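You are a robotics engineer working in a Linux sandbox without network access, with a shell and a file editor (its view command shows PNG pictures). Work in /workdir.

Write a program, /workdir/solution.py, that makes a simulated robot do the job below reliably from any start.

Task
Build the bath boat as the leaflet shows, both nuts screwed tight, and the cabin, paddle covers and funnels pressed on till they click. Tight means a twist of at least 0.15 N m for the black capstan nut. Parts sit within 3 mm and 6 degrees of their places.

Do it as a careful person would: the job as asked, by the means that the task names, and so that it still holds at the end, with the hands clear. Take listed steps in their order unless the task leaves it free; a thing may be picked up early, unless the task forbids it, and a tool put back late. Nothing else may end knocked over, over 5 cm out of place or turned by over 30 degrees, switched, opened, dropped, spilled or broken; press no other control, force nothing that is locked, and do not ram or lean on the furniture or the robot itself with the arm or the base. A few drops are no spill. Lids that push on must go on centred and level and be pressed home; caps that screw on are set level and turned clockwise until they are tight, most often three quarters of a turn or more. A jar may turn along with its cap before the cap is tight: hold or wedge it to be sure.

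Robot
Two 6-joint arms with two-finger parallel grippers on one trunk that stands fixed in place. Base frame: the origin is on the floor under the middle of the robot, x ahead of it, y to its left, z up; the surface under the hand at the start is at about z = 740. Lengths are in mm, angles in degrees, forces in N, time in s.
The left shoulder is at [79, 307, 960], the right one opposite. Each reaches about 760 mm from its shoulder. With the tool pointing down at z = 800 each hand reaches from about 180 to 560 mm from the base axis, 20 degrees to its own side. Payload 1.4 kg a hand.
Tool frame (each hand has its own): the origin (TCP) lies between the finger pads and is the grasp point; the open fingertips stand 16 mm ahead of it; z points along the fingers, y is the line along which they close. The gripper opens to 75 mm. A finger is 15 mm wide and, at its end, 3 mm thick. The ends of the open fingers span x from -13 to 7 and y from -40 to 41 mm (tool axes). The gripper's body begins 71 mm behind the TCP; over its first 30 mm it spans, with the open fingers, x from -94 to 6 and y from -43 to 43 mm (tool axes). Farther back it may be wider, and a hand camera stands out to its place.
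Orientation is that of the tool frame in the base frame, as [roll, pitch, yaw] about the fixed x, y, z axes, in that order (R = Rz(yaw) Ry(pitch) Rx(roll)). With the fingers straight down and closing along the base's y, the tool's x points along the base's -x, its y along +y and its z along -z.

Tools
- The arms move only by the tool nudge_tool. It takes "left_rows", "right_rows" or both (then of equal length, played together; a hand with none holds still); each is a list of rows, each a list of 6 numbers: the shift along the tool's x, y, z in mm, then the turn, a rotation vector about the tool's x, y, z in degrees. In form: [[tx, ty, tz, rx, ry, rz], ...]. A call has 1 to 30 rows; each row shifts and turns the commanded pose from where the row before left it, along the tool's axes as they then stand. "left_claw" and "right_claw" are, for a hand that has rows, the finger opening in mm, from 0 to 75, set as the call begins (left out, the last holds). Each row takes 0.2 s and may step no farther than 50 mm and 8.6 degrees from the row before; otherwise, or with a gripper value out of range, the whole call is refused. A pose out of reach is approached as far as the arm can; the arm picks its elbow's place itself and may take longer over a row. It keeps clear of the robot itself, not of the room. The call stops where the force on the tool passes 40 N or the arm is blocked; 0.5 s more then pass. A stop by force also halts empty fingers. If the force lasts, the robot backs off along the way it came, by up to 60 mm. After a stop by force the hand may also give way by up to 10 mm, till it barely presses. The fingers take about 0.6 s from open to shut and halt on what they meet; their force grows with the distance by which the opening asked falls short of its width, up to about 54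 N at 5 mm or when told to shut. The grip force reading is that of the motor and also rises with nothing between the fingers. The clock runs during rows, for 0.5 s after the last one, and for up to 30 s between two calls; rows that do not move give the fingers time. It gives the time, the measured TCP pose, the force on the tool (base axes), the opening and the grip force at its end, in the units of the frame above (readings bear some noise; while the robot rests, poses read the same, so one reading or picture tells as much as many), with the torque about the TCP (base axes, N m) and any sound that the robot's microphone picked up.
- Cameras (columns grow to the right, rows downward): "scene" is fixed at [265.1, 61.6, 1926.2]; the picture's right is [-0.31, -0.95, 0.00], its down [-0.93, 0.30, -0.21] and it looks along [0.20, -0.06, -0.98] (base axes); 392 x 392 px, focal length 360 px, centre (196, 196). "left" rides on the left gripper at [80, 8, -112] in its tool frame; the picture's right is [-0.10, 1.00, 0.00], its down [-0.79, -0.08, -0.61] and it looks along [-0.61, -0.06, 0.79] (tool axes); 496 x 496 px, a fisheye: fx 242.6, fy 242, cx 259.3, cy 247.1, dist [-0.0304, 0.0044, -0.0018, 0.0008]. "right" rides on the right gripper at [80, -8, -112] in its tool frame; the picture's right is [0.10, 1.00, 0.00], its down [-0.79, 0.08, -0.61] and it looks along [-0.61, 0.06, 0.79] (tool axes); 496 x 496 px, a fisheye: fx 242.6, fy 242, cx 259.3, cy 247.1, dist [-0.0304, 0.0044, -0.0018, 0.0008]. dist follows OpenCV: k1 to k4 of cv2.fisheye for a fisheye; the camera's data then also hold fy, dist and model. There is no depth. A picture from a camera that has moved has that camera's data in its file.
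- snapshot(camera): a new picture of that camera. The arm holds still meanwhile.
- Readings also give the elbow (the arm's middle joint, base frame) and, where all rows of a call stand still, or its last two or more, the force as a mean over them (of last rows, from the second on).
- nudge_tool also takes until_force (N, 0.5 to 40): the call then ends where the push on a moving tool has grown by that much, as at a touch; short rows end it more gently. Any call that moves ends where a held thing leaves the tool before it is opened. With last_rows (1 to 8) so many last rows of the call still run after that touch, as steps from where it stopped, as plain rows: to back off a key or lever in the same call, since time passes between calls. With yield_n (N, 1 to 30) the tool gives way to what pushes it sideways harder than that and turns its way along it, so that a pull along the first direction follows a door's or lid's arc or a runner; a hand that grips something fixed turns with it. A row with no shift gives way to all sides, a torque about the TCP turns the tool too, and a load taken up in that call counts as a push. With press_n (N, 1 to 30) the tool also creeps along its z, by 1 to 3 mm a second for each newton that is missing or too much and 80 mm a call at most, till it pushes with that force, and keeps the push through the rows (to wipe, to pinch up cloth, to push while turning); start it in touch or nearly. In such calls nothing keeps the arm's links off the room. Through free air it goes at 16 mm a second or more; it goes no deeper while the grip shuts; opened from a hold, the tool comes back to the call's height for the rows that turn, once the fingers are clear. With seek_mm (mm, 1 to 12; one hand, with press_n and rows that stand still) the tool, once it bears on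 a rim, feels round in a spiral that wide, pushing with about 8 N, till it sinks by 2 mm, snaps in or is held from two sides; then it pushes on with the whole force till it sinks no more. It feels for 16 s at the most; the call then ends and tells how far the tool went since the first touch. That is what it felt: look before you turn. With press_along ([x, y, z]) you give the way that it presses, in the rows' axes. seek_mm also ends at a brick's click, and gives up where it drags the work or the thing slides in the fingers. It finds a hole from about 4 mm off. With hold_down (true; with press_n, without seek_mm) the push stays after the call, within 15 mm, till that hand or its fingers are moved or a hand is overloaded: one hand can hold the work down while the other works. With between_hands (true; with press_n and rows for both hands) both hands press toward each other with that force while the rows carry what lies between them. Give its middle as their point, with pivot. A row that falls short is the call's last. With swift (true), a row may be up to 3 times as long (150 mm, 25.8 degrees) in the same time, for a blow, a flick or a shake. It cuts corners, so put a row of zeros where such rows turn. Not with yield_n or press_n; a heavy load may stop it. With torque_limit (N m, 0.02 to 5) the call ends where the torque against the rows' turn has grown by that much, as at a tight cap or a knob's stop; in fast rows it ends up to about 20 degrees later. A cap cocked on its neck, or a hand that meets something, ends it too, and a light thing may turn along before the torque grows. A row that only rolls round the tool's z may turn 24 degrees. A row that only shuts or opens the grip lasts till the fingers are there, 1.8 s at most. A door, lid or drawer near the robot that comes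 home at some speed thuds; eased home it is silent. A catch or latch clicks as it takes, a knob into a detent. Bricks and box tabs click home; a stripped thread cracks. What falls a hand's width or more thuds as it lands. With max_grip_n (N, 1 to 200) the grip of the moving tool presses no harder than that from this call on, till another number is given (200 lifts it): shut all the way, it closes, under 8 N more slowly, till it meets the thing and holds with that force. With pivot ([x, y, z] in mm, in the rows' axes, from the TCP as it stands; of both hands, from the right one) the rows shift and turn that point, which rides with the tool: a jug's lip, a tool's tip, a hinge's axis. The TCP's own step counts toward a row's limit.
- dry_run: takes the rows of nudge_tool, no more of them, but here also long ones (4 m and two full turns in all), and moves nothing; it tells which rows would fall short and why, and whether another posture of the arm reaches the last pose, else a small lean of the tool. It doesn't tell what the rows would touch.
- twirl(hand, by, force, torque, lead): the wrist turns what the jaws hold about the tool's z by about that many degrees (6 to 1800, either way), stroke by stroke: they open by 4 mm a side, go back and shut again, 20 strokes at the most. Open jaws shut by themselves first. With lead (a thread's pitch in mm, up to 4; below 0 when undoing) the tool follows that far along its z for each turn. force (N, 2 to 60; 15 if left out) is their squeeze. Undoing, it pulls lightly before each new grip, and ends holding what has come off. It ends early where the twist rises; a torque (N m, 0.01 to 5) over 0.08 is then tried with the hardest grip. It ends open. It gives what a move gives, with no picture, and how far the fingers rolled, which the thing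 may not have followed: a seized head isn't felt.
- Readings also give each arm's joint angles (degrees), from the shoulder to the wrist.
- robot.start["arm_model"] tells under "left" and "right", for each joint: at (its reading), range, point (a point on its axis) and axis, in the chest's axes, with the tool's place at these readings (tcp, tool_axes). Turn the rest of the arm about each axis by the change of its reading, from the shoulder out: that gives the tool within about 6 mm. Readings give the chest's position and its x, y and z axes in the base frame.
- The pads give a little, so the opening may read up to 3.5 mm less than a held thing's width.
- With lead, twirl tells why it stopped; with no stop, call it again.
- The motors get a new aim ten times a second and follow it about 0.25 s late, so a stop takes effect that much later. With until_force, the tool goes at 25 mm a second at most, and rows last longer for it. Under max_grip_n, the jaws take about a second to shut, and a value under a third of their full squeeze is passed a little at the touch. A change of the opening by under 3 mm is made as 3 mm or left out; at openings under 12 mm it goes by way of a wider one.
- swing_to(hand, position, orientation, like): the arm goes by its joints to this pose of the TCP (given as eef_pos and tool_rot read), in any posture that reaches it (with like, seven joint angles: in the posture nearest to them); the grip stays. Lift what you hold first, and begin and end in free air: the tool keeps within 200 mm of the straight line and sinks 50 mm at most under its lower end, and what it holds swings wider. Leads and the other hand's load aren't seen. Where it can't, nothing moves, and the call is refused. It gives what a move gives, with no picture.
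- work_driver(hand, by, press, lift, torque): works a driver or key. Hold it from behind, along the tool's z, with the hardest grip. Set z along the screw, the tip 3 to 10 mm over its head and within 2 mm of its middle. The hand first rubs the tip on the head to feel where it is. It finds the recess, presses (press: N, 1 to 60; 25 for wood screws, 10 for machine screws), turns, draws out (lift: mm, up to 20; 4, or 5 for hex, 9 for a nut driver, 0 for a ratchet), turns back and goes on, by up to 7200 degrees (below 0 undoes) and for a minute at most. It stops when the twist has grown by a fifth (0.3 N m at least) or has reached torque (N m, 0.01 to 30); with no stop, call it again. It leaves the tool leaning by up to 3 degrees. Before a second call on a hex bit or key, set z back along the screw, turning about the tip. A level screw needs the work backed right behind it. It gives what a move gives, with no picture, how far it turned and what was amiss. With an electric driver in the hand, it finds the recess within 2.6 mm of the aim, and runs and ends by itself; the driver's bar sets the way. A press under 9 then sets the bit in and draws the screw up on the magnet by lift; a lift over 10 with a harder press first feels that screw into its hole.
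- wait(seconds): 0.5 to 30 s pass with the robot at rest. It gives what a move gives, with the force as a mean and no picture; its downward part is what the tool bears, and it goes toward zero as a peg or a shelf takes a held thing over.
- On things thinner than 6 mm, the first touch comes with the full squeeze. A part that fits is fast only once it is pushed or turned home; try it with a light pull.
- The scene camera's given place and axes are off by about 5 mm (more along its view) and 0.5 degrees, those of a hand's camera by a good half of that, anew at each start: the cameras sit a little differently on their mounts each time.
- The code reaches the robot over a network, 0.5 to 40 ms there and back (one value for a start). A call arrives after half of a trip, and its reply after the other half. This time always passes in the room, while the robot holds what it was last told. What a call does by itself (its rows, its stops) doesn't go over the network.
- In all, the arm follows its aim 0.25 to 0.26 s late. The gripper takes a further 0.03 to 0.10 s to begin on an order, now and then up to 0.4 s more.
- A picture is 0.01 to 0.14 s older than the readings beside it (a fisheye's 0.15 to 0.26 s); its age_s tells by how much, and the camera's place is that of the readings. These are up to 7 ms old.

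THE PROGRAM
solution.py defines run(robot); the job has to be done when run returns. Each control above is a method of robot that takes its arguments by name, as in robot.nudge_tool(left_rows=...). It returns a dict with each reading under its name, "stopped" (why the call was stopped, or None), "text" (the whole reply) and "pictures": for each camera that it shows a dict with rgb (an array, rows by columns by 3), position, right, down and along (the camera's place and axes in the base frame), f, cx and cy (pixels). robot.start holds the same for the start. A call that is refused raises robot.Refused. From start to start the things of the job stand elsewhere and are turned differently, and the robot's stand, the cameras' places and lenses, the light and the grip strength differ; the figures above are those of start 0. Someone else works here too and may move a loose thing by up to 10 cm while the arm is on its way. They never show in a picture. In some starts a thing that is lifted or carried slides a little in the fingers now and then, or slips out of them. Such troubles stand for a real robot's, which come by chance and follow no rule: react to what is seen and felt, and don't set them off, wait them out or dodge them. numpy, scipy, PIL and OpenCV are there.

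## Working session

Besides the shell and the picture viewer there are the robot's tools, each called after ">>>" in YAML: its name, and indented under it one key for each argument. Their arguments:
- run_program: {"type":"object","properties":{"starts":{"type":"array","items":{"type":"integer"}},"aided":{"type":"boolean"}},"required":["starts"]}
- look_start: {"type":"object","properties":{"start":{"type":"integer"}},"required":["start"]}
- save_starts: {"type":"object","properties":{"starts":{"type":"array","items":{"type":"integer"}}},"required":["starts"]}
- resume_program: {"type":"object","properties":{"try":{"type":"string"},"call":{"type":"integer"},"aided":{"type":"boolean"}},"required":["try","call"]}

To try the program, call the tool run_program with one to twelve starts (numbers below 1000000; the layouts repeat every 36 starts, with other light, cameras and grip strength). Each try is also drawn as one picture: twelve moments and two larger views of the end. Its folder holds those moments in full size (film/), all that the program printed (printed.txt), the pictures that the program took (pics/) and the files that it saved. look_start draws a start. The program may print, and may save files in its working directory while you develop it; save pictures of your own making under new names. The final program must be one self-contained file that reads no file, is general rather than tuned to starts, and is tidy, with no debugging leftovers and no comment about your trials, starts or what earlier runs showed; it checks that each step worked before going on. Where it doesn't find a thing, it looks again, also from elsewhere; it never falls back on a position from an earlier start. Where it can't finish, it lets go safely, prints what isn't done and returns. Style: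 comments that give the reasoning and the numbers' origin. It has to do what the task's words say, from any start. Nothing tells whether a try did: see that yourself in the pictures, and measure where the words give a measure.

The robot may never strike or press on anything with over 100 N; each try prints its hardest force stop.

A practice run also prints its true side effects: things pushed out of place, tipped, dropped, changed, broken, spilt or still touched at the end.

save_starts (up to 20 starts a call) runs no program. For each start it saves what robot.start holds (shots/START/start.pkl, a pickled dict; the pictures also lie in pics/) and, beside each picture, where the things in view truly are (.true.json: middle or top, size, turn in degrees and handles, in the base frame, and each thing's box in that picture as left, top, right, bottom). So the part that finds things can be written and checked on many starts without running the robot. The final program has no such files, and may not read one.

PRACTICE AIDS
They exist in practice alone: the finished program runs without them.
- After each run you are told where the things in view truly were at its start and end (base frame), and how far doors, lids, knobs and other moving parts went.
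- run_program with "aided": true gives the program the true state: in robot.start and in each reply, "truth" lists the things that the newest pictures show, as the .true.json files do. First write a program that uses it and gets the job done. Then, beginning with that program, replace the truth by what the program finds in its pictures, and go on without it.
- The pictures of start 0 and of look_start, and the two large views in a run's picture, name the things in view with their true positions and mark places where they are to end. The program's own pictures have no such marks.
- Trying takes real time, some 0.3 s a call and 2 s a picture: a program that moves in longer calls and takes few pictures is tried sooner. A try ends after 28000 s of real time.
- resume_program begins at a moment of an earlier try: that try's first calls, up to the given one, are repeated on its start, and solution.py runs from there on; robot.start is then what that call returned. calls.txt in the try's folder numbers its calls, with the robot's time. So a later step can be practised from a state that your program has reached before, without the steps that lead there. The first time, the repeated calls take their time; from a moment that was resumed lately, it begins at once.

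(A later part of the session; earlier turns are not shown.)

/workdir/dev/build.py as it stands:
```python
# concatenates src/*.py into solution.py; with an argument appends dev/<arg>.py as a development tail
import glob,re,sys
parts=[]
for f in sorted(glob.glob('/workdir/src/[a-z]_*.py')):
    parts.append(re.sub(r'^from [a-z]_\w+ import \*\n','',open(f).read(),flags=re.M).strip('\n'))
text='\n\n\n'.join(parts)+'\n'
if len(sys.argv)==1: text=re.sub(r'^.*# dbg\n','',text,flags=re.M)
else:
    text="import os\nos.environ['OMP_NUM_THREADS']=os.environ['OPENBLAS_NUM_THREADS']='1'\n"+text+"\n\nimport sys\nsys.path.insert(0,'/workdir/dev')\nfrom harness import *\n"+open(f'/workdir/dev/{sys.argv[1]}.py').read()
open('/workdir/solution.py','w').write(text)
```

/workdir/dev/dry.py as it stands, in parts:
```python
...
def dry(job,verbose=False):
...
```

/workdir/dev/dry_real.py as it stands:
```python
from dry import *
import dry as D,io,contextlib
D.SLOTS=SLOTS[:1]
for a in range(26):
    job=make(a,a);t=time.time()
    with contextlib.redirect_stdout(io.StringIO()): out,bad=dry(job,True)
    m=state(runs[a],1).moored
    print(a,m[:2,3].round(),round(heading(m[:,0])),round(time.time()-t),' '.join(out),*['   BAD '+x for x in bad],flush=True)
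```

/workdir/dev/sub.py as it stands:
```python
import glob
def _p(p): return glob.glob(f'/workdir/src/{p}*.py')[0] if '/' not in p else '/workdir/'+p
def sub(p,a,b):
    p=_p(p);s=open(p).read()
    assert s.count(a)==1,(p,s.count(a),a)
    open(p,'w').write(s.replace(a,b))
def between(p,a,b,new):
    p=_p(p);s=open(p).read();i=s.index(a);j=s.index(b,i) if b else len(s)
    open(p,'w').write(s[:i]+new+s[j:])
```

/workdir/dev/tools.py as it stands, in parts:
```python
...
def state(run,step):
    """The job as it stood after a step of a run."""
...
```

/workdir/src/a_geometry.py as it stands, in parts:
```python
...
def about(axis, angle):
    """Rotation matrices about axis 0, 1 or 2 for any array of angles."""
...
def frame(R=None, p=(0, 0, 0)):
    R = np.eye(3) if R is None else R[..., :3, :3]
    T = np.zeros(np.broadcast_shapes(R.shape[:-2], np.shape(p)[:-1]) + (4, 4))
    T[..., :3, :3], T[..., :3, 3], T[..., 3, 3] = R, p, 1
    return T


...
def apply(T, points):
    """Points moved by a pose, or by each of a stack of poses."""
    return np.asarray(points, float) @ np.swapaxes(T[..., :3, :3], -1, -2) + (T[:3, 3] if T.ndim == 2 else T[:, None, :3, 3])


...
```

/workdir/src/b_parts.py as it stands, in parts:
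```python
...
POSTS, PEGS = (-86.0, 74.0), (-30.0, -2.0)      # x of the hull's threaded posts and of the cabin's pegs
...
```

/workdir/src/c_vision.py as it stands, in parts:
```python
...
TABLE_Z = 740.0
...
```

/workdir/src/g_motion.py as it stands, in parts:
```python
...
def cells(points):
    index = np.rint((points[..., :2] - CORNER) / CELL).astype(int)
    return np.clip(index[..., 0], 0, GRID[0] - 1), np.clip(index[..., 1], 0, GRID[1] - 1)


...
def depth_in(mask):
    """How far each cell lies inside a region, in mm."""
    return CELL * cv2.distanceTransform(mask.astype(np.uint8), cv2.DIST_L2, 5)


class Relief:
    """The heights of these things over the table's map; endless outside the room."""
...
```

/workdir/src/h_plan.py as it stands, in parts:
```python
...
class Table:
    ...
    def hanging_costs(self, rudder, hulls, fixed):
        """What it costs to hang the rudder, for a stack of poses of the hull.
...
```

View /workdir/tmp/m.png

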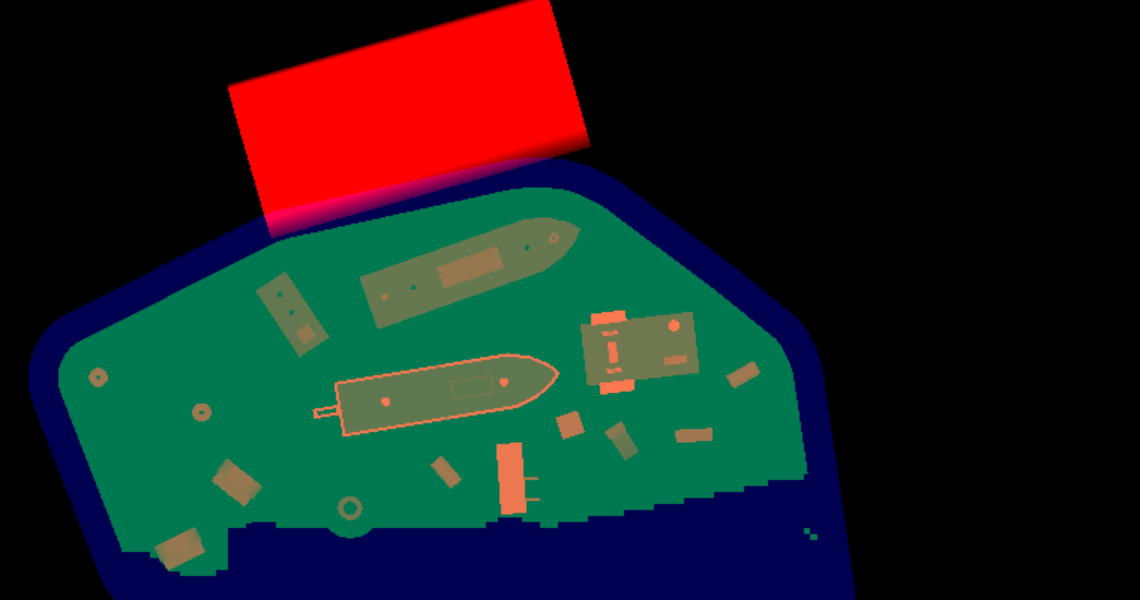

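View /workdir/tmp/lf046.png

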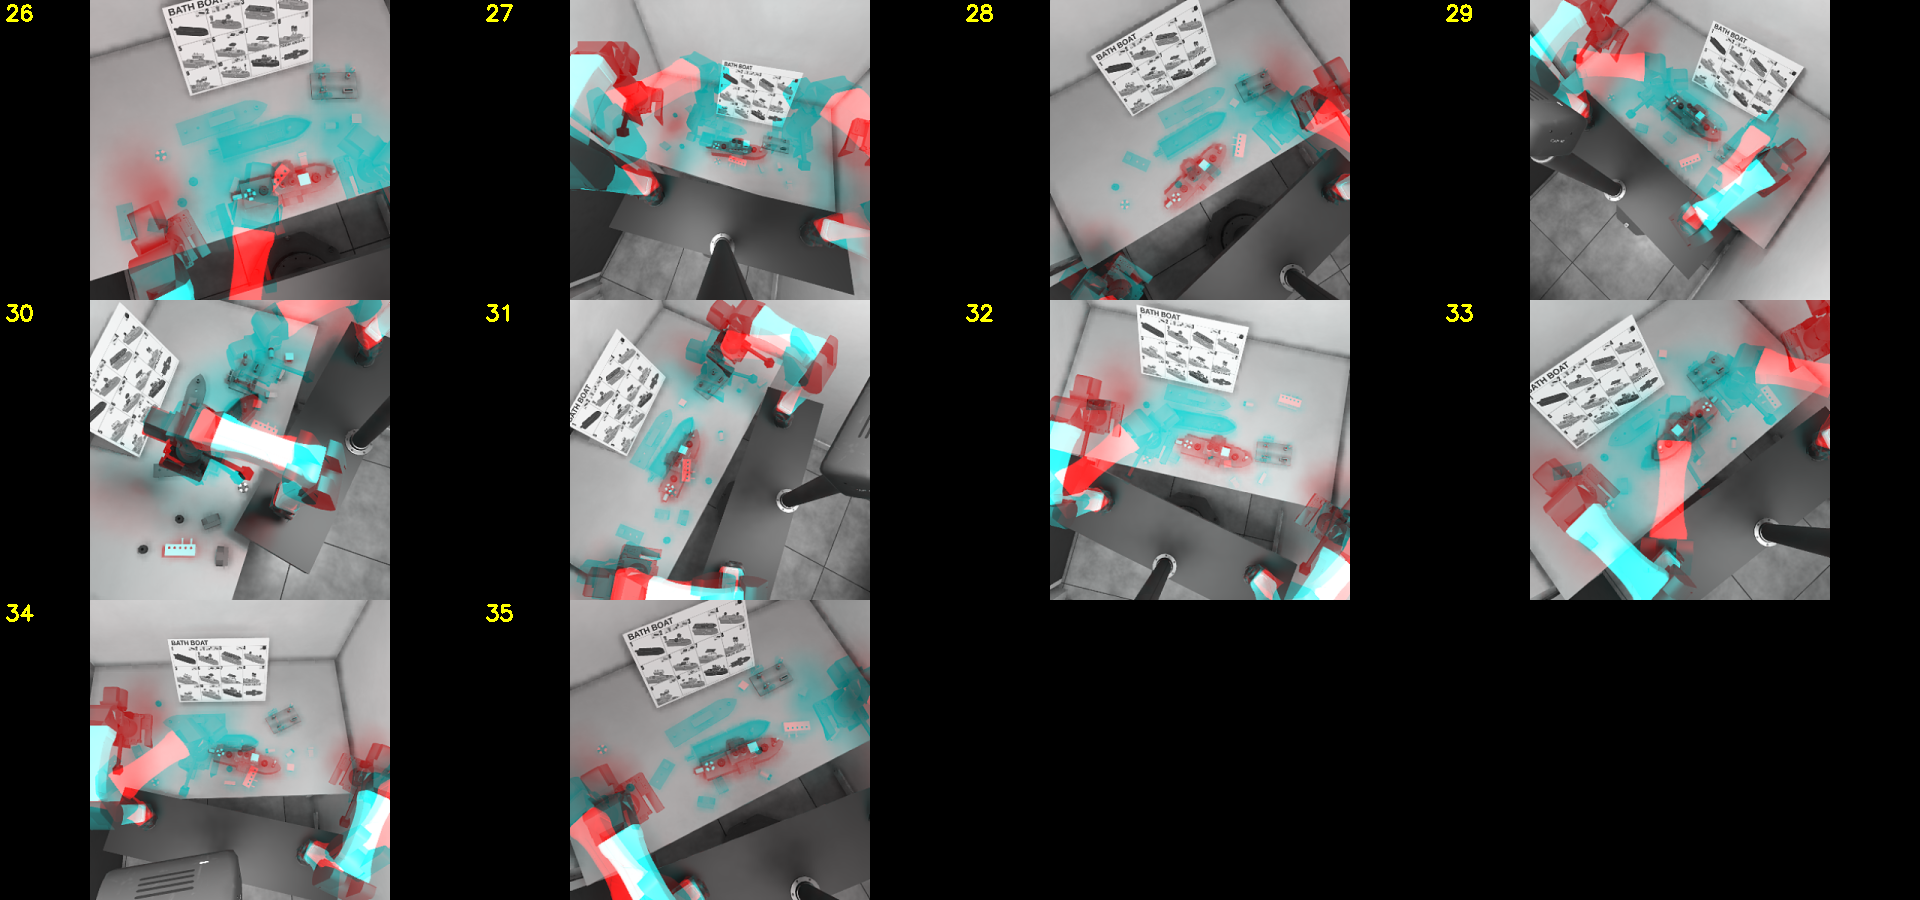

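```bash
cd /workdir/dev; export OMP_NUM_THREADS=1; cat > t30b.py <<'E'
from dry import *
job=state('047_start30',0)
self=job.table;hull,rudder=job.part['hull'],job.part['rudder'];fixed=[job.part[n] for n in('holder','leaflet','deck')]
t0=time.time()
others = [thing for thing in self.world.things if thing is not hull and thing.T is not None]
distances = [depth_in(Relief([thing], self.room).height <= TABLE_Z) for thing in others]
support = depth_in(self.ground)
x, y = np.mgrid[-184:151:8, -32:33:8].reshape(2, -1)
body = np.c_[x, y, 0 * x][(np.abs(y) < np.interp(x, [-151, -150, 85, 150], [9, 37, 37, 2]))]
envelope = np.vstack([body] + [(x, y, 0) for x in (-40, -25, -10, 5, 20) for y in (-56, -44, 44, 56)])
x, y, yaw, bow = np.mgrid[338:501:8, -108:229:12, -48:49:6, -90:91:180].reshape(4, -1)
T = frame(about(2, bow + yaw), np.c_[x, y, 0 * x + TABLE_Z])
points = apply(T, [(x, 0, 0) for x in (*POSTS, -10, -166, 112)])[..., :2]
left, right = (np.linalg.norm(points - arm.shoulder[:2], axis=2) for arm in self.world.arms)
def excess(value, limit, scale): return (np.maximum(value - limit, 0) / scale) ** 2
C=dict(nut=excess(np.minimum(left, right)[:, :2], 405, 22).sum(1),mid=excess(np.maximum(left, right)[:, 2], 440, 70),ends=excess(right[:, 3:], 560, 50).sum(1),near=excess(-points[..., 0].min(1), -330, 25),midx=excess(-points[:, 2, 0], -392, 10),sternx=excess(-points[:, 3, 0], -375, 12),sup=excess(-support[cells(apply(T, body))].min(1), -22, 6))
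ix=cells(apply(T, envelope))
gaps = np.array([distance[ix].min(1) for distance in distances]);print(time.time()-t0)
C['hang']=np.clip(self.hanging_costs(rudder,T,fixed),4,150);print(time.time()-t0)
C['hang2']=np.clip(self.hanging_costs(rudder,T,fixed[:2]),4,150)
for deck in (200,5):
    blk=np.array([deck if t.name=='deck' else 200 if t in fixed else 1.5 for t in others])@(gaps<20)
    tot=sum(v for k,v in C.items() if k!=('hang2' if deck==200 else 'hang'))+blk
    for b in(-90,90):
        for k in np.argsort(tot+1e4*(bow!=b))[:4]:
            print(deck,x[k],y[k],bow[k]+yaw[k],tot[k].round(1),{n:float(v[k].round(1)) for n,v in C.items()},[t.name for t,g in zip(others,gaps[:,k]) if g<20])
E
python3 t30b.py
```

```text
1.1637985706329346
3.0981974601745605
200 378 204 -114 29.7 {'nut': 0.0, 'mid': 5.6, 'ends': 16.1, 'near': 0.0, 'midx': 1.0, 'sternx': 0.0, 'sup': 0.0, 'hang': 4.0, 'hang2': 4.0} ['cabin', 'roof']
200 370 204 -114 31.1 {'nut': 0.0, 'mid': 5.3, 'ends': 15.4, 'near': 0.0, 'midx': 3.2, 'sternx': 0.0, 'sup': 0.0, 'hang': 4.1, 'hang2': 4.1} ['cabin', 'roof']
200 378 216 -114 32.1 {'nut': 0.0, 'mid': 6.3, 'ends': 17.8, 'near': 0.0, 'midx': 1.0, 'sternx': 0.0, 'sup': 0.0, 'hang': 4.0, 'hang2': 4.0} ['cabin', 'roof']
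200 378 216 -120 32.2 {'nut': 0.0, 'mid': 6.3, 'ends': 18.0, 'near': 0.1, 'midx': 0.8, 'sternx': 0.0, 'sup': 0.0, 'hang': 4.0, 'hang2': 4.0} ['cabin', 'roof']
200 378 156 126 9.4 {'nut': 0.9, 'mid': 2.6, 'ends': 0.7, 'near': 0.5, 'midx': 0.7, 'sternx': 0.0, 'sup': 0.0, 'hang': 4.0, 'hang2': 4.0} []
200 386 156 126 9.4 {'nut': 1.6, 'mid': 2.8, 'ends': 0.8, 'near': 0.2, 'midx': 0.0, 'sternx': 0.0, 'sup': 0.0, 'hang': 4.0, 'hang2': 4.0} []
200 386 168 120 9.7 {'nut': 0.7, 'mid': 3.2, 'ends': 1.8, 'near': 0.0, 'midx': 0.0, 'sternx': 0.0, 'sup': 0.0, 'hang': 4.0, 'hang2': 4.0} []
200 386 168 126 9.7 {'nut': 1.0, 'mid': 3.3, 'ends': 1.3, 'near': 0.2, 'midx': 0.0, 'sternx': 0.0, 'sup': 0.0, 'hang': 4.0, 'hang2': 4.0} []
5 386 60 -138 17.0 {'nut': 1.3, 'mid': 0.6, 'ends': 3.3, 'near': 1.2, 'midx': 0.0, 'sternx': 0.0, 'sup': 0.0, 'hang': 4.0, 'hang2': 4.0} ['deck', 'wheelhouse']
5 386 72 -126 17.0 {'nut': 0.0, 'mid': 0.8, 'ends': 4.0, 'near': 0.2, 'midx': 0.0, 'sternx': 0.0, 'sup': 0.0, 'hang': 4.0, 'hang2': 4.0} ['deck', 'rudder', 'wheelhouse']
5 386 60 -132 17.2 {'nut': 0.6, 'mid': 0.6, 'ends': 3.4, 'near': 0.6, 'midx': 0.0, 'sternx': 0.0, 'sup': 0.0, 'hang': 4.0, 'hang2': 4.0} ['deck', 'rudder', 'wheelhouse']
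5 386 72 -132 17.8 {'nut': 0.3, 'mid': 0.9, 'ends': 4.0, 'near': 0.6, 'midx': 0.0, 'sternx': 0.0, 'sup': 0.0, 'hang': 4.0, 'hang2': 4.0} ['deck', 'cabin', 'wheelhouse']
5 378 156 126 9.4 {'nut': 0.9, 'mid': 2.6, 'ends': 0.7, 'near': 0.5, 'midx': 0.7, 'sternx': 0.0, 'sup': 0.0, 'hang': 4.0, 'hang2': 4.0} []
5 386 156 126 9.4 {'nut': 1.6, 'mid': 2.8, 'ends': 0.8, 'near': 0.2, 'midx': 0.0, 'sternx': 0.0, 'sup': 0.0, 'hang': 4.0, 'hang2': 4.0} []
5 386 168 120 9.7 {'nut': 0.7, 'mid': 3.2, 'ends': 1.8, 'near': 0.0, 'midx': 0.0, 'sternx': 0.0, 'sup': 0.0, 'hang': 4.0, 'hang2': 4.0} []
5 386 168 126 9.7 {'nut': 1.0, 'mid': 3.3, 'ends': 1.3, 'near': 0.2, 'midx': 0.0, 'sternx': 0.0, 'sup': 0.0, 'hang': 4.0, 'hang2': 4.0} []
```

```bash
cd /workdir/dev; export OMP_NUM_THREADS=1; cp -r ../src ../tmp/src_046; python3 - <<'E'
from sub import sub, between
sub('h_plan',"np.mgrid[370:501:8, -108:109:12, -30:31:6, -90:91:180]","np.mgrid[370:501:8, -108:229:12, -48:49:6, -90:91:180]")
sub('h_plan',"""        The nuts need an upright hand, which reaches about 460 mm from its shoulder; leaning, it reaches 600 with ease.
""","""        The nuts need an upright hand, which reaches about 460 mm from its shoulder; leaning, it reaches 600 with ease.
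        So the best berth lies square before the robot. If the holder stands there, the boat goes aslant and to the left.
""")
sub('h_plan',"""                + excess(-points[:, 2, 0], -392, 10) + excess(-points[:, 3, 0], -375, 12)
""","""                + excess(-points[:, 2, 0], -392, 10) + excess(-points[:, 3, 0], -375, 12) + excess(np.abs(T[:, 0, 0]), 0.5, 0.1)
""")
sub('h_plan',"""        gaps = np.array([distance[cells(apply(T, envelope))].min(1) for distance in distances])
        blocking = gaps < np.where(moved, 20, 10)
        cost += np.array([200 if thing in fixed else 1.5 for thing in others]) @ blocking
""","""        covered = cells(apply(T, envelope))
        blocking = np.array([distance[covered].min(1) for distance in distances]) < np.where(moved, 20, 10)
        # Small parts are soon set aside, but there is seldom room for the deck.
        cost += np.array([200 if thing in fixed else 50 if thing.name == 'deck' else 1.5 for thing in others]) @ blocking
""")
sub('j_job',"('hull', 'holder', 'leaflet', 'deck'))","('hull', 'holder', 'leaflet'))")
E
cat > t30c.py <<'E'
from dry import *
import resource
job=state('047_start30',0)
t=time.time();out,bad=dry(job,True);print(time.time()-t,out,bad,resource.getrusage(0).ru_maxrss/1e3)
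E
(python3 t30c.py > ../tmp/o1 2>&1 &) ; timeout 560 python3 dry_real.py 2>&1 | cut -c1-150; cat ../tmp/o1
```

```text
0 [409.  12.] 78 21 moor[410.   0.]84:l0,r0 rudder[ 622. -433.]:r18,l13,l9
1 [386.  -1.] -96 13 moor[386.   0.]-96:r0,l0 rudder[219. -71.]:r16,r9
2 [387.  12.] 90 16 moor[386.  12.]90:l0,r0,l0 rudder[ 469. -169.]:r12,l8
3 [401.  37.] 84 8 moor[410.  36.]84:r0,l0 rudder[ 340. -244.]:r11,l7
4 [394.  13.] 84 8 moor[394.  12.]90:r0,l0 rudder[305. -52.]:l11,l7
5 [402. -13.] -90 23 moor[402. -12.]-90:r1,l0 rudder[301. -10.]:r19,r16,r8
6 [395.  -0.] -84 9 moor[402.   0.]-90:l0,l0 rudder[667. -96.]:r17,r8
7 [394. -24.] -84 17 moor[410. -24.]-84:r0,l0,l0 rudder[312.  50.]:l12,l9
8 [410. -12.] -84 10 moor[410. -12.]-84:r1,l3 rudder[ 586. -357.]:r11,r7
9 [384. -13.] -102 7 moor[386. -12.]-102:l0 rudder[ 412. -214.]:r10,r7
10 [386.   1.] -96 5 moor[386.   0.]-96:l0 rudder[ 196. -306.]:r17s36
11 [394.  13.] 84 7 moor[394.  12.]90:r0 rudder[ 369. -581.]:r16,l13,l9
12 [403. -12.] -84 6 moor[410. -12.]-84:l0 rudder[ 428. -253.]:r11,r7
13 [393.  -0.] -84 7 moor[394.   0.]-90:l0,l0 rudder[268.  -4.]:r12,r9
14 [386. -25.] -96 5 moor[386. -24.]-96:r0 rudder[ 307. -294.]:r8
15 [386. -36.] -108 37 moor[386. -36.]-108:l1,r0,r0,l0 rudder[ 645. -351.]:tow,r13,l7
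16 [386. -48.] 120 17 moor[386. -48.]120:r0,l0 rudder[ 637. -247.]:r12,r7
17 [402. -33.] -84 17 moor[402. -36.]-84:r1,r0,r1 rudder[ 367. -229.]:r12,r8
18 [ 388. -137.] -98 6 moor[ 388. -137.]-98: rudder[ 340. -598.]:r10,r7
19 [410. -12.] -84 17 moor[410. -12.]-84:r0,l0,r1 rudder[ 765. -342.]:tow,r24s36,r10,r7
20 [407.  25.] -98 5 moor[394. -12.]-90:l0 rudder[ 573. -189.]:r13s-12
21 [395.   9.] 96 23 moor[394.  12.]96:r1,l0 rudder[ 729. -133.]:tow,r23s-36,l9,l6
22 [395. -35.] -96 7 moor[394. -36.]-96:r0 rudder[ 274. -246.]:r10,r6
23 [401. -11.] -90 21 moor[402. -12.]-90:r1,l0,l0 rudder[ 355. -249.]:r9,r6
24 [393.  61.] 84 22 moor[394.  12.]90:r1,r0,l0 rudder[ 607. -370.]:r14,l10,l7
25 [394. -11.] -90 16 moor[394. -12.]-90:l1,l0,l0,l0 rudder[ 589. -467.]:r13,r7
   berth 31.7
   screw left 65 180 3.191316453549648 3.75
   screw left 85 180 3.051922457560852 3.75
45.41666865348816 ['moor[386. 168.]120:l1', 'rudder[310. -71.]:l9,l6', 'wheels[429. -58.]:l0', 'ballast bar[ 318. -167.]:l2', 'deck[544. 126.]:l7,l1', 'first nut[349. 490.]:l0', 'second nut[396. 628.]:l0', 'cabin[262.  68.]:r8,l1', 'green cover[255. 444.]:l3', 'red cover[167. 518.]:l14,l3', 'roof[480. 369.]:l1', 'first funnel[ 399. -232.]:r8,l4', 'second funnel[269. 164.]:l8,l4', 'wheelhouse[333.  -1.]:l0', 'life ring[222. 292.]:l7,l2', 'mast[ 465. -139.]:l3'] [] 522.572
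```

```bash
cd /workdir; echo 99 > dev/last; python3 dev/build.py tail_steps
```

```text
(no output)
```

>>> run_program:
  starts: [30,66,32,68]
  aided: true

```text
start 30: the program ran to its end; ended at 1991 s after 1018 calls; force stops 0; side effects: none; picture: runs/048_start30/film.png
truly, at the start (base frame, mm): blue boat hull middle [365.0, 173.0, 770.0], turned -81.0 degrees; steel ballast bar middle [305.0, -169.0, 750.0], turned 92.0 degrees; orange paddle wheels middle [417.0, -62.0, 774.0], turned -84.0 degrees; yellow rudder middle [298.0, -74.0, 745.0], turned 123.0 degrees; brown boat deck middle [534.0, 120.0, 751.0], turned -71.0 degrees; teal cabin roof middle [473.0, 363.0, 748.0], turned -147.0 degrees; cream wheelhouse middle [321.0, -5.0, 754.0], turned -162.0 degrees; white mast middle [451.0, -144.0, 787.0], turned -84.0 degrees; life ring middle [214.0, 290.0, 745.0], turned -72.0 degrees; black capstan nut middle [344.0, 487.0, 749.0], turned 120.0 degrees; black capstan nut middle [392.0, 624.0, 749.0], turned -95.0 degrees; red paddle cover middle [161.0, 516.0, 749.0], turned -63.0 degrees; green paddle cover middle [248.0, 441.0, 749.0], turned 51.0 degrees; white boat cabin middle [251.0, 65.0, 760.0], turned 3.0 degrees; yellow boat funnel middle [260.0, 161.0, 751.0], turned 75.0 degrees; yellow boat funnel middle [385.0, -235.0, 751.0], turned 126.0 degrees
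truly, at the end (base frame, mm): blue boat hull middle [385.0, 156.0, 770.0], turned 125.0 degrees; orange paddle wheels middle [380.0, 162.0, 771.0], turned -55.0 degrees; yellow rudder middle [470.0, 34.0, 769.0], turned 125.0 degrees; brown boat deck middle [375.0, 169.0, 791.0], turned 125.0 degrees; teal cabin roof middle [377.0, 165.0, 828.0], turned 127.0 degrees; cream wheelhouse middle [357.0, 191.0, 839.0], turned -144.0 degrees; white mast middle [310.0, 261.0, 825.0], turned -118.0 degrees; life ring middle [449.0, 65.0, 791.0], turned 54.0 degrees; black capstan nut middle [424.0, 99.0, 795.0], turned -101.0 degrees; black capstan nut middle [332.0, 230.0, 795.0], turned -66.0 degrees; red paddle cover middle [347.0, 138.0, 795.0], turned 126.0 degrees; green paddle cover middle [414.0, 185.0, 795.0], turned 125.0 degrees; white boat cabin middle [378.0, 164.0, 812.0], turned 125.0 degrees; yellow boat funnel middle [379.0, 163.0, 846.0], turned 86.0 degrees; yellow boat funnel middle [395.0, 140.0, 846.0], turned 86.0 degrees; wooden parts holder middle [422.0, -106.0, 758.0], turned -83.0 degrees
0:62 1:82 2:138 3:170 4:244 5:305 6:418 7:538 8:616 9:659 10:734 11:758 12:829 13:901 14:927 15:974 16:1017 17:1018
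failed []

start 66: the program ran to its end; ended at 1934 s after 1011 calls; force stops 0; side effects: none; picture: runs/048_start66/film.png
truly, at the start (base frame, mm): blue boat hull middle [365.0, 173.0, 770.0], turned -81.0 degrees; steel ballast bar middle [305.0, -169.0, 750.0], turned 92.0 degrees; orange paddle wheels middle [417.0, -62.0, 774.0], turned -84.0 degrees; yellow rudder middle [298.0, -74.0, 745.0], turned 123.0 degrees; brown boat deck middle [534.0, 120.0, 751.0], turned -71.0 degrees; teal cabin roof middle [473.0, 363.0, 748.0], turned -147.0 degrees; cream wheelhouse middle [321.0, -5.0, 754.0], turned -162.0 degrees; white mast middle [451.0, -144.0, 787.0], turned -84.0 degrees; life ring middle [214.0, 290.0, 745.0], turned -72.0 degrees; black capstan nut middle [344.0, 487.0, 749.0], turned 120.0 degrees; black capstan nut middle [392.0, 624.0, 749.0], turned -95.0 degrees; red paddle cover middle [161.0, 516.0, 749.0], turned -63.0 degrees; green paddle cover middle [248.0, 441.0, 749.0], turned 51.0 degrees; white boat cabin middle [251.0, 65.0, 760.0], turned 3.0 degrees; yellow boat funnel middle [260.0, 161.0, 751.0], turned 75.0 degrees; yellow boat funnel middle [385.0, -235.0, 751.0], turned 126.0 degrees
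truly, at the end (base frame, mm): blue boat hull middle [380.0, 161.0, 770.0], turned 128.0 degrees; orange paddle wheels middle [375.0, 166.0, 771.0], turned -52.0 degrees; yellow rudder middle [472.0, 44.0, 769.0], turned 128.0 degrees; brown boat deck middle [370.0, 175.0, 791.0], turned 128.0 degrees; teal cabin roof middle [373.0, 170.0, 828.0], turned 128.0 degrees; cream wheelhouse middle [353.0, 195.0, 839.0], turned -141.0 degrees; white mast middle [301.0, 262.0, 825.0], turned -127.0 degrees; life ring middle [448.0, 76.0, 791.0], turned 134.0 degrees; black capstan nut middle [423.0, 107.0, 795.0], turned -115.0 degrees; black capstan nut middle [324.0, 233.0, 795.0], turned -121.0 degrees; red paddle cover middle [344.0, 142.0, 795.0], turned 129.0 degrees; green paddle cover middle [408.0, 192.0, 795.0], turned 129.0 degrees; white boat cabin middle [374.0, 170.0, 812.0], turned 128.0 degrees; yellow boat funnel middle [375.0, 169.0, 846.0], turned 68.0 degrees; yellow boat funnel middle [392.0, 147.0, 846.0], turned 90.0 degrees; wooden parts holder middle [421.0, -100.0, 758.0], turned -84.0 degrees
0:62 1:80 2:129 3:158 4:248 5:314 6:431 7:536 8:615 9:666 10:730 11:759 12:830 13:887 14:916 15:967 16:1010 17:1011
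failed []

start 32: the program ran to its end; ended at 2152 s after 1034 calls; force stops 0; side effects: boat hull on the floor; boat hull is still touched; boat wheels is still touched; boat rudder does not stay where it was left; picture: runs/048_start32/film.png
truly, at the start (base frame, mm): blue boat hull middle [517.0, 132.0, 770.0], turned -75.0 degrees; steel ballast bar middle [413.0, -215.0, 750.0], turned -6.0 degrees; orange paddle wheels middle [527.0, -179.0, 774.0], turned -78.0 degrees; yellow rudder middle [347.0, -120.0, 745.0], turned 151.0 degrees; brown boat deck middle [618.0, 179.0, 751.0], turned -79.0 degrees; teal cabin roof middle [406.0, 569.0, 748.0], turned 113.0 degrees; cream wheelhouse middle [404.0, -57.0, 754.0], turned -61.0 degrees; white mast middle [569.0, -256.0, 787.0], turned -78.0 degrees; life ring middle [277.0, 262.0, 745.0], turned -60.0 degrees; black capstan nut middle [495.0, 374.0, 749.0], turned -131.0 degrees; black capstan nut middle [334.0, 354.0, 749.0], turned 33.0 degrees; red paddle cover middle [426.0, 376.0, 749.0], turned -79.0 degrees; green paddle cover middle [332.0, 169.0, 749.0], turned 89.0 degrees; white boat cabin middle [776.0, -187.0, 760.0], turned 97.0 degrees; yellow boat funnel middle [412.0, 29.0, 751.0], turned -86.0 degrees; yellow boat funnel middle [686.0, -32.0, 751.0], turned 175.0 degrees
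truly, at the end (base frame, mm): blue boat hull middle [171.0, -44.0, 179.0], turned 167.0 degrees; orange paddle wheels middle [168.0, -46.0, 186.0], turned -152.0 degrees; brown boat deck middle [158.0, -62.0, 194.0], turned 167.0 degrees; teal cabin roof middle [406.0, 569.0, 748.0], turned 113.0 degrees; cream wheelhouse middle [459.0, -256.0, 754.0], turned -90.0 degrees; white mast middle [571.0, -258.0, 787.0], turned -77.0 degrees; life ring middle [277.0, 262.0, 745.0], turned -60.0 degrees; black capstan nut middle [200.0, -76.0, 120.0], turned -14.0 degrees; black capstan nut middle [120.0, -60.0, 258.0], turned 168.0 degrees; red paddle cover middle [426.0, 376.0, 749.0], turned -79.0 degrees; green paddle cover middle [361.0, 190.0, 749.0], turned 151.0 degrees; white boat cabin middle [776.0, -187.0, 760.0], turned 97.0 degrees; yellow boat funnel middle [391.0, 284.0, 751.0], turned -153.0 degrees; yellow boat funnel middle [686.0, -32.0, 751.0], turned 175.0 degrees; wooden parts holder middle [536.0, -220.0, 758.0], turned -77.0 degrees
0:62 1:113 2:164 3:194 4:227 5:274 6:393 7:972 TooLong()
failed ['second nut']

start 68: the program ran to its end; ended at 2118 s after 1082 calls; force stops 0; side effects: none; picture: runs/048_start68/film.png
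truly, at the start (base frame, mm): blue boat hull middle [517.0, 132.0, 770.0], turned -75.0 degrees; steel ballast bar middle [413.0, -215.0, 750.0], turned -6.0 degrees; orange paddle wheels middle [527.0, -179.0, 774.0], turned -78.0 degrees; yellow rudder middle [347.0, -120.0, 745.0], turned 151.0 degrees; brown boat deck middle [618.0, 179.0, 751.0], turned -79.0 degrees; teal cabin roof middle [405.0, 569.0, 748.0], turned 113.0 degrees; cream wheelhouse middle [404.0, -57.0, 754.0], turned -61.0 degrees; white mast middle [569.0, -256.0, 787.0], turned -78.0 degrees; life ring middle [277.0, 262.0, 745.0], turned -60.0 degrees; black capstan nut middle [494.0, 374.0, 749.0], turned -131.0 degrees; black capstan nut middle [333.0, 354.0, 749.0], turned 33.0 degrees; red paddle cover middle [426.0, 376.0, 749.0], turned -79.0 degrees; green paddle cover middle [332.0, 169.0, 749.0], turned 89.0 degrees; white boat cabin middle [776.0, -187.0, 760.0], turned 97.0 degrees; yellow boat funnel middle [412.0, 29.0, 751.0], turned -86.0 degrees; yellow boat funnel middle [686.0, -32.0, 751.0], turned 175.0 degrees
truly, at the end (base frame, mm): blue boat hull middle [426.0, 4.0, 770.0], turned -82.0 degrees; orange paddle wheels middle [426.0, -3.0, 771.0], turned -81.0 degrees; yellow rudder middle [404.0, 151.0, 769.0], turned 98.0 degrees; brown boat deck middle [428.0, -12.0, 791.0], turned -82.0 degrees; teal cabin roof middle [426.0, -6.0, 828.0], turned -82.0 degrees; cream wheelhouse middle [431.0, -38.0, 839.0], turned -82.0 degrees; white mast middle [444.0, -123.0, 825.0], turned -57.0 degrees; life ring middle [409.0, 114.0, 791.0], turned 69.0 degrees; black capstan nut middle [416.0, 73.0, 795.0], turned 65.0 degrees; black capstan nut middle [439.0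, -86.0, 795.0], turned 160.0 degrees; red paddle cover middle [466.0, 4.0, 795.0], turned -81.0 degrees; green paddle cover middle [386.0, -8.0, 795.0], turned -82.0 degrees; white boat cabin middle [427.0, -6.0, 812.0], turned -82.0 degrees; yellow boat funnel middle [426.0, -4.0, 846.0], turned -74.0 degrees; yellow boat funnel middle [422.0, 24.0, 846.0], turned 62.0 degrees; wooden parts holder middle [530.0, -219.0, 758.0], turned -75.0 degrees
0:62 1:118 2:173 3:203 4:250 5:301 6:436 7:567 8:673 9:739 10:777 11:804 12:895 13:957 14:986 15:1017 16:1081 17:1082
failed []
```

```bash
cd /workdir; dev/sb 048 | fold -w 220; ls runs/048_start32; dev/lg 048_32 7 "vantage" | cut -c1-190 | head -150
```

```text
30:  4 something is in way of bar.; 8 fingers missed cabin.;
32:  7 arm fell short.; 7 second nut not sit right.; 6x 7 second nut is nowhere to be seen.; 7 second nut is not where it was.; 7x 7 second nut is nowhere to be seen.; 8 boat lies in way to cabin.; 8 boat is not where it
 was.; 8 deck is nowhere to be seen.;
66:  4 something is in way of bar.; 5 (left hand): held thing left tool; 8 fingers missed cabin.;
68:  7 a finger has come down on top of second nut.;
calls.pkl
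calls.txt
film
film.png
log.txt
looks.pkl
pics
printed.txt
solution.py
state0.pkl
state1.pkl
state2.pkl
state3.pkl
state4.pkl
state5.pkl
state6.pkl
state7.pkl
== 7 second nut call 393
 pick second nut left at [330 354] lean 10 w 26 skew 0 cost 0.7 call 393
 #395 see l nut 1.03/150
 #398 see l nut 0.97/163
 #402 see l nut 1.07/117
 held: span 26.2 pinch [-0.6 -0.2 7.5] planned [0 0 8] turned [-0.3 1 -0.1]
 insert second nut lean 9 call 402
 #406 see l nut 1.12/116 deck 1.28/444 hull! 0.00/23
 #407 see r deck 1.20/256 hull 1.21/125 nut 0.95/41
 aside [-0 0 0] [1 1 1 -1 1 -1]
 #409 see l nut 1.00/115 deck 1.30/362 hull! 0.00/0
 #410 see r deck 1.25/208 hull 1.33/73 nut 1.01/36
 hover [0 0] [-2.3 -0.4 2.5] [-0.1 0.2 -0.3] [0.9 -0.6 0.7]
 #412 see l nut 0.98/115 deck 1.24/514 hull! 0.00/0
 #413 see r deck 1.26/208 hull 1.34/69 nut 1.07/36
 hover [0 0] [0.9 -0.4 3.4] [-0.5 0.4 0.2] [0.6 -0.2 0.5]
 down [1 0.1 -4.1] [0.2 -0.3 0.5]
 home [0.7 0.7 7.2] [1.3 -0.2 2.9]
 #416 see l nut 0.89/114 deck 1.16/506 hull! 0.00/0
 #417 see r deck 1.25/208 hull 1.36/69 nut 1.18/35
 there [0.1 -0.1 6.9] [-3.7 2.1 0.3] [1.3 -0.2 2.9]
 #421 see r deck 1.22/302 hull 1.35/118 nut 1.00/89
 #422 see l deck 1.26/614 hull! 0.00/0 nut 0.89/143
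 misfit 2 [0.2 -0.1 5.9 -3.7 -0 0]
 screw right 130 180 3.17799941111259 5.926654557317761
 #427 see r deck 1.18/339 hull! 0.00/0
 stroke 180 [0.9 0.8 -0.4] [0.09, -0.04, 0.03] 25.0 [4.4 2.8 1.7] [-1 0.9 -0.6]
 #437 see r deck 0.94/407 hull 1.20/40
 stroke 180 [0.3 0 0.2] [-0.11, 0.12, 0.06] 25.0 [5 2 -0.6] [-7 1.1 -0.6]
 #444 see r deck 0.98/434 hull 1.00/57
 stroke 180 [1 0.3 0.3] [-0.02, -0.07, -0.01] 25.0 [1.5 0.6 0.5] [-7 -1.6 -0.6]
 #451 see r deck 1.06/390 hull! 0.00/21
 stroke 180 [2.5 0.2 0.3] [-0.14, 0.12, 0.06] 25.0 [2.4 1.5 0.6] [-7 -2 -0.6]
 #458 see r deck 1.04/440 hull! 0.30/27
 stroke 180 [1.7 1.9 1.8] [-0.2, 0.14, 0.01] 25.0 [4.2 3.4 0] [-7 -3.9 -0.6]
 #465 see r deck 1.00/431 hull! 0.37/39
 stroke 179 [4.1 3.2 0.4] [-0.25, 0.08, 0.01] 25.0 [5 4.4 0.8] [-7 -7 -0.6]
 #472 see r deck 0.95/381 hull 1.01/116
 stroke 179 [-1.1 0.5 1.1] [-0.1, 0.06, 0.03] 25.0 [4 3.5 1.4] [-7 -7 -0.6]
 #479 see r deck 1.00/380 hull 1.01/124
 stroke 179 [-0.1 1.3 0] [-0.01, -0.05, 0.05] 25.0 [4.3 3.1 0.4] [-7 -7 -0.6]
 #486 see r deck 0.86/417 hull! 0.00/11
 stroke 180 [3 2 0.4] [-0.08, 0.13, 0.03] 25.0 [4.4 4.5 0.4] [-7 -7 -0.6]
Setback: the arm fell short.
 #498 see r deck! 0.08/532 hull! 0.00/0 nut! 0.07/146
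 #501 see r deck! 0.08/526 hull! 0.02/102 nut! 0.12/155
 #504 see r deck! 0.07/545 hull! 0.00/0 nut! 0.09/98
Setback: the second nut does not sit right.
 find second nut call 507
 sightings second nut []
 sightings second nut []
 sightings second nut []
 sightings second nut []
 sightings second nut []
 sightings second nut []
 sightings second nut [(0.27, 796, -221, 753)]
 sightings second nut [(0.09, 829, 103, 797)]
 sightings second nut [(0.2, 793, -223, 754)]
 sightings second nut [(0.09, 827, 103, 796)]
 sightings second nut [(0.2, 793, -223, 754)]
 sightings second nut [(0.09, 828, 103, 796)]
 sightings second nut [(0.2, 793, -222, 754)]
 sightings second nut [(0.09, 828, 103, 796)]
 sightings second nut [(0.2, 793, -222, 753)]
 sightings second nut [(0.09, 829, 103, 797)]
 sightings second nut [(0.23, 793, -222, 754)]
 sightings second nut []
 sightings second nut [(0.22, 795, -221, 753)]
 sightings second nut []
 sightings second nut [(0.22, 795, -221, 753)]
 sightings second nut []
 sightings second nut [(0.19, 795, -220, 753)]
 sightings second nut []
 sightings second nut [(0.19, 795, -220, 753)]
 sightings second nut []
 sightings second nut [(0.19, 795, -220, 753)]
 sightings second nut []
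Setback: the second nut is nowhere to be seen.
 find second nut call 540
 sightings second nut []
 sightings second nut []
 sightings second nut []
 sightings second nut []
 sightings second nut []
 sightings second nut []
 sightings second nut [(0.27, 795, -219, 752), (0.0, 545, -304, 752)]
 sightings second nut []
 sightings second nut [(0.2, 793, -214, 752)]
 sightings second nut []
 sightings second nut [(0.2, 793, -214, 752)]
 sightings second nut []
 sightings second nut [(0.2, 793, -214, 752)]
 sightings second nut []
 sightings second nut [(0.2, 793, -214, 752)]
 sightings second nut []
 sightings second nut [(0.23, 789, -223, 752)]
 sightings second nut []
 sightings second nut [(0.21, 787, -222, 753)]
 sightings second nut []
 sightings second nut [(0.21, 787, -222, 753)]
 sightings second nut []
 sightings second nut [(0.2, 787, -222, 753)]
 sightings second nut []
 sightings second nut [(0.2, 787, -222, 753)]
 sightings second nut []
 sightings second nut [(0.2, 787, -222, 753)]
 sightings second nut []
Setback: the second nut is nowhere to be seen.
 find second nut call 574
 sightings second nut [(0.17, 777, -166, 752)]
 sightings second nut []
 sightings second nut [(0.18, 782, -165, 751)]
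 sightings second nut []
 sightings second nut [(0.17, 783, -165, 751)]
 sightings second nut []
 sightings second nut [(0.29, 796, -221, 752), (0.09, 782, -165, 751)]
 sightings second nut [(0.08, 835, 112, 800)]
 sightings second nut [(0.19, 795, -220, 752)]
 sightings second nut [(0.09, 835, 112, 801)]
 sightings second nut [(0.19, 795, -215, 752)]
 sightings second nut [(0.08, 835, 111, 801)]
 sightings second nut [(0.18, 795, -220, 752)]
 sightings second nut [(0.08, 835, 111, 801)]
 sightings second nut [(0.19, 795, -215, 752)]
 sightings second nut [(0.09, 835, 112, 800)]
 sightings second nut [(0.2, 793, -220, 753)]
 sightings second nut []
 sightings second nut [(0.19, 796, -219, 752)]
 sightings second nut []
 sightings second nut [(0.19, 796, -219, 752)]
 sightings second nut []
 sightings second nut [(0.17, 796, -219, 752)]
 sightings second nut []
 sightings second nut [(0.17, 796, -219, 752)]
 sightings second nut []
 sightings second nut [(0.17, 796, -219, 752)]
 sightings second nut []
Setback: the second nut is nowhere to be seen.
 find second nut call 608
 sightings second nut [(0.07, 126, -399, 753), (0.05, 726, 98, 752)]
 sightings second nut []
 sightings second nut [(0.06, 126, -400, 753)]
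 sightings second nut []
 sightings second nut [(0.07, 126, -399, 753)]
 sightings second nut []
 sightings second nut [(0.14, 794, -220, 752), (0.07, 125, -399, 753), (0.0, 518, -101, 753)]
 sightings second nut []
 sightings second nut [(0.2, 794, -220, 752), (0.07, 125, -399, 753), (0.0, 518, -101, 753)]
 sightings second nut []
 sightings second nut [(0.21, 794, -220, 752), (0.05, 126, -399, 753), (0.0, 518, -102, 753)]
```

View /workdir/runs/048_start32/film.png

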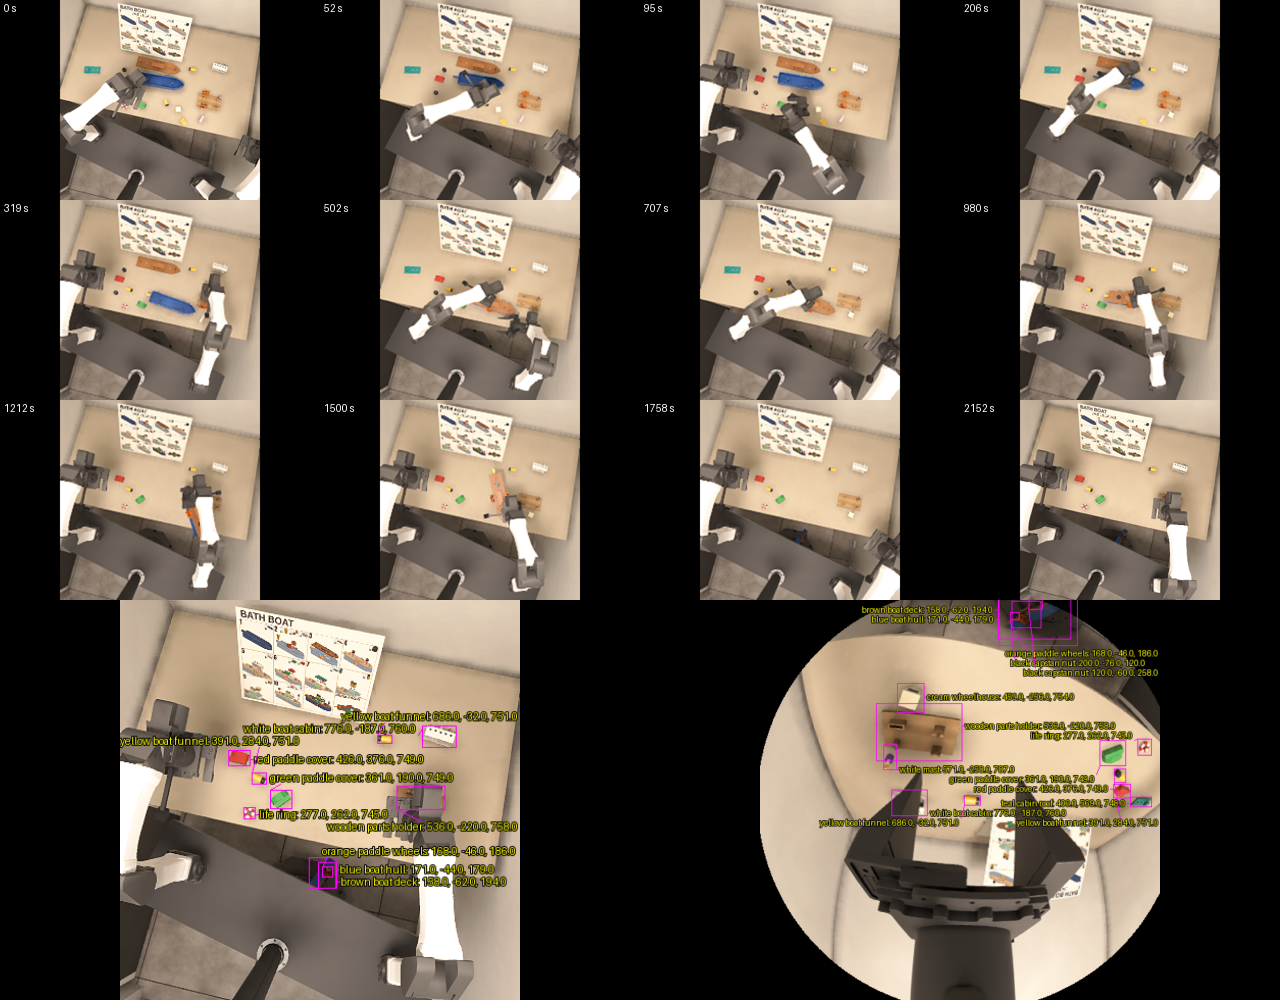

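```bash
cd /workdir/dev; cat cl.py; python3 cl.py 048_start32 484 506 2>&1 | cut -c1-330
```

```text
# python3 cl.py RUN a b [names]: calls with pose, force, truth
from tools import *
run,a,b=sys.argv[1],int(sys.argv[2]),int(sys.argv[3]);side=None
with open(f'/workdir/runs/{run}/calls.pkl','rb') as f:
    for i in range(b+1):
        n,kw,r=pickle.load(f)
        side=kw.get('hand') or kw.get('camera') or ('left' if 'left_rows' in kw else 'right')
        if i<a: continue
        if n=='snapshot':
            print(i,'snap',' '.join(f"{k} {t['centre']} y{t['yaw']:.0f} t{t['tilt']}" for k in sys.argv[4:] for t in r.get('truth',[]) if k in t['name']))
        else: print(i,n[:5],side[0],len(kw.get(side+'_rows',[])),r[side+'_eef_pos'],r[side+'_tool_rot'],'F',r.get(side+'_mean force',r[side+'_force']),'w',r[side+'_grip_width'],r['stopped'] or '',r.get('heard') or '')
484 nudge r 27 [473.9, -64.7, 809.1] [179.9, 1.2, 128.8] F [-0.1, 1.3, 0.0] w 25.0  
485 nudge r 29 [479.5, -62.1, 812.5] [179.8, -0.5, -52.1] F [1.66, 0.73, -0.58] w 40.0  
486 snap 
487 nudge r 3 [480.2, -59.5, 812.3] [-179.7, -1.6, -51.5] F [-0.38, -0.74, -0.4] w 40.0  
488 nudge r 3 [482.0, -62.6, 812.0] [-179.6, -1.2, -52.0] F [2.09, 1.64, -0.67] w 40.0  
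489 nudge r 3 [480.5, -59.8, 811.9] [-179.6, -1.2, -51.6] F [2.4, 1.39, -0.33] w 40.0  
490 nudge r 6 [480.1, -61.9, 809.1] [179.1, -0.7, -51.6] F [-3.69, -2.52, 9.03] w 25.0  
491 nudge r 28 [481.5, -60.3, 808.4] [179.9, 1.3, 128.5] F [3.0, 2.0, 0.4] w 25.0  
492 nudge r 29 [487.3, -56.9, 814.8] [-180.0, 0.9, -179.3] F [0.6, -0.8, -0.8] w 40.0  
493 swing r 0 [484.0, -59.3, 807.9] [-179.5, -0.2, -179.4] F [-0.5, -1.1, 0.0] w 40.0  
494 swing r 0 [483.3, -60.0, 803.4] [-179.3, -0.4, -179.5] F [2.0, 1.3, 2.2] w 40.0  
495 nudge r 2 [483.1, -59.5, 803.9] [-179.5, -0.4, -179.5] F [2.19, 0.83, 1.65] w 51.8  
496 nudge r 9 [465.1, -68.7, 802.8] [-177.9, -4.4, -179.8] F [5.46, 1.78, 9.35] w 51.8  
497 nudge r 22 [442.5, -26.4, 848.4] [-175.6, -13.9, -64.5] F [2.58, 2.67, -4.09] w 57.0  
498 snap 
499 nudge r 30 [440.2, -105.4, 845.4] [165.6, 6.6, 107.6] F [2.6, 1.9, -4.2] w 57.0  
500 nudge r 3 [439.8, -105.2, 845.2] [165.6, 6.6, 107.6] F [2.0, 1.01, -4.6] w 57.0  
501 snap 
502 nudge r 30 [454.9, -85.9, 869.4] [-177.0, 11.4, -77.8] F [-4.8, -2.6, -5.0] w 57.0  
503 nudge r 6 [463.0, -70.0, 872.8] [-174.8, 12.3, -59.8] F [-2.96, -1.82, -4.24] w 57.0  
504 snap 
505 swing r 0 [464.6, -70.0, 871.4] [-174.6, 12.3, -59.8] F [0.5, 0.2, -2.2] w 57.0  
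506 nudge r 2 [464.3, -70.1, 870.2] [-174.6, 12.3, -59.8] F [0.1, 0.09, -3.31] w 57.0  
```

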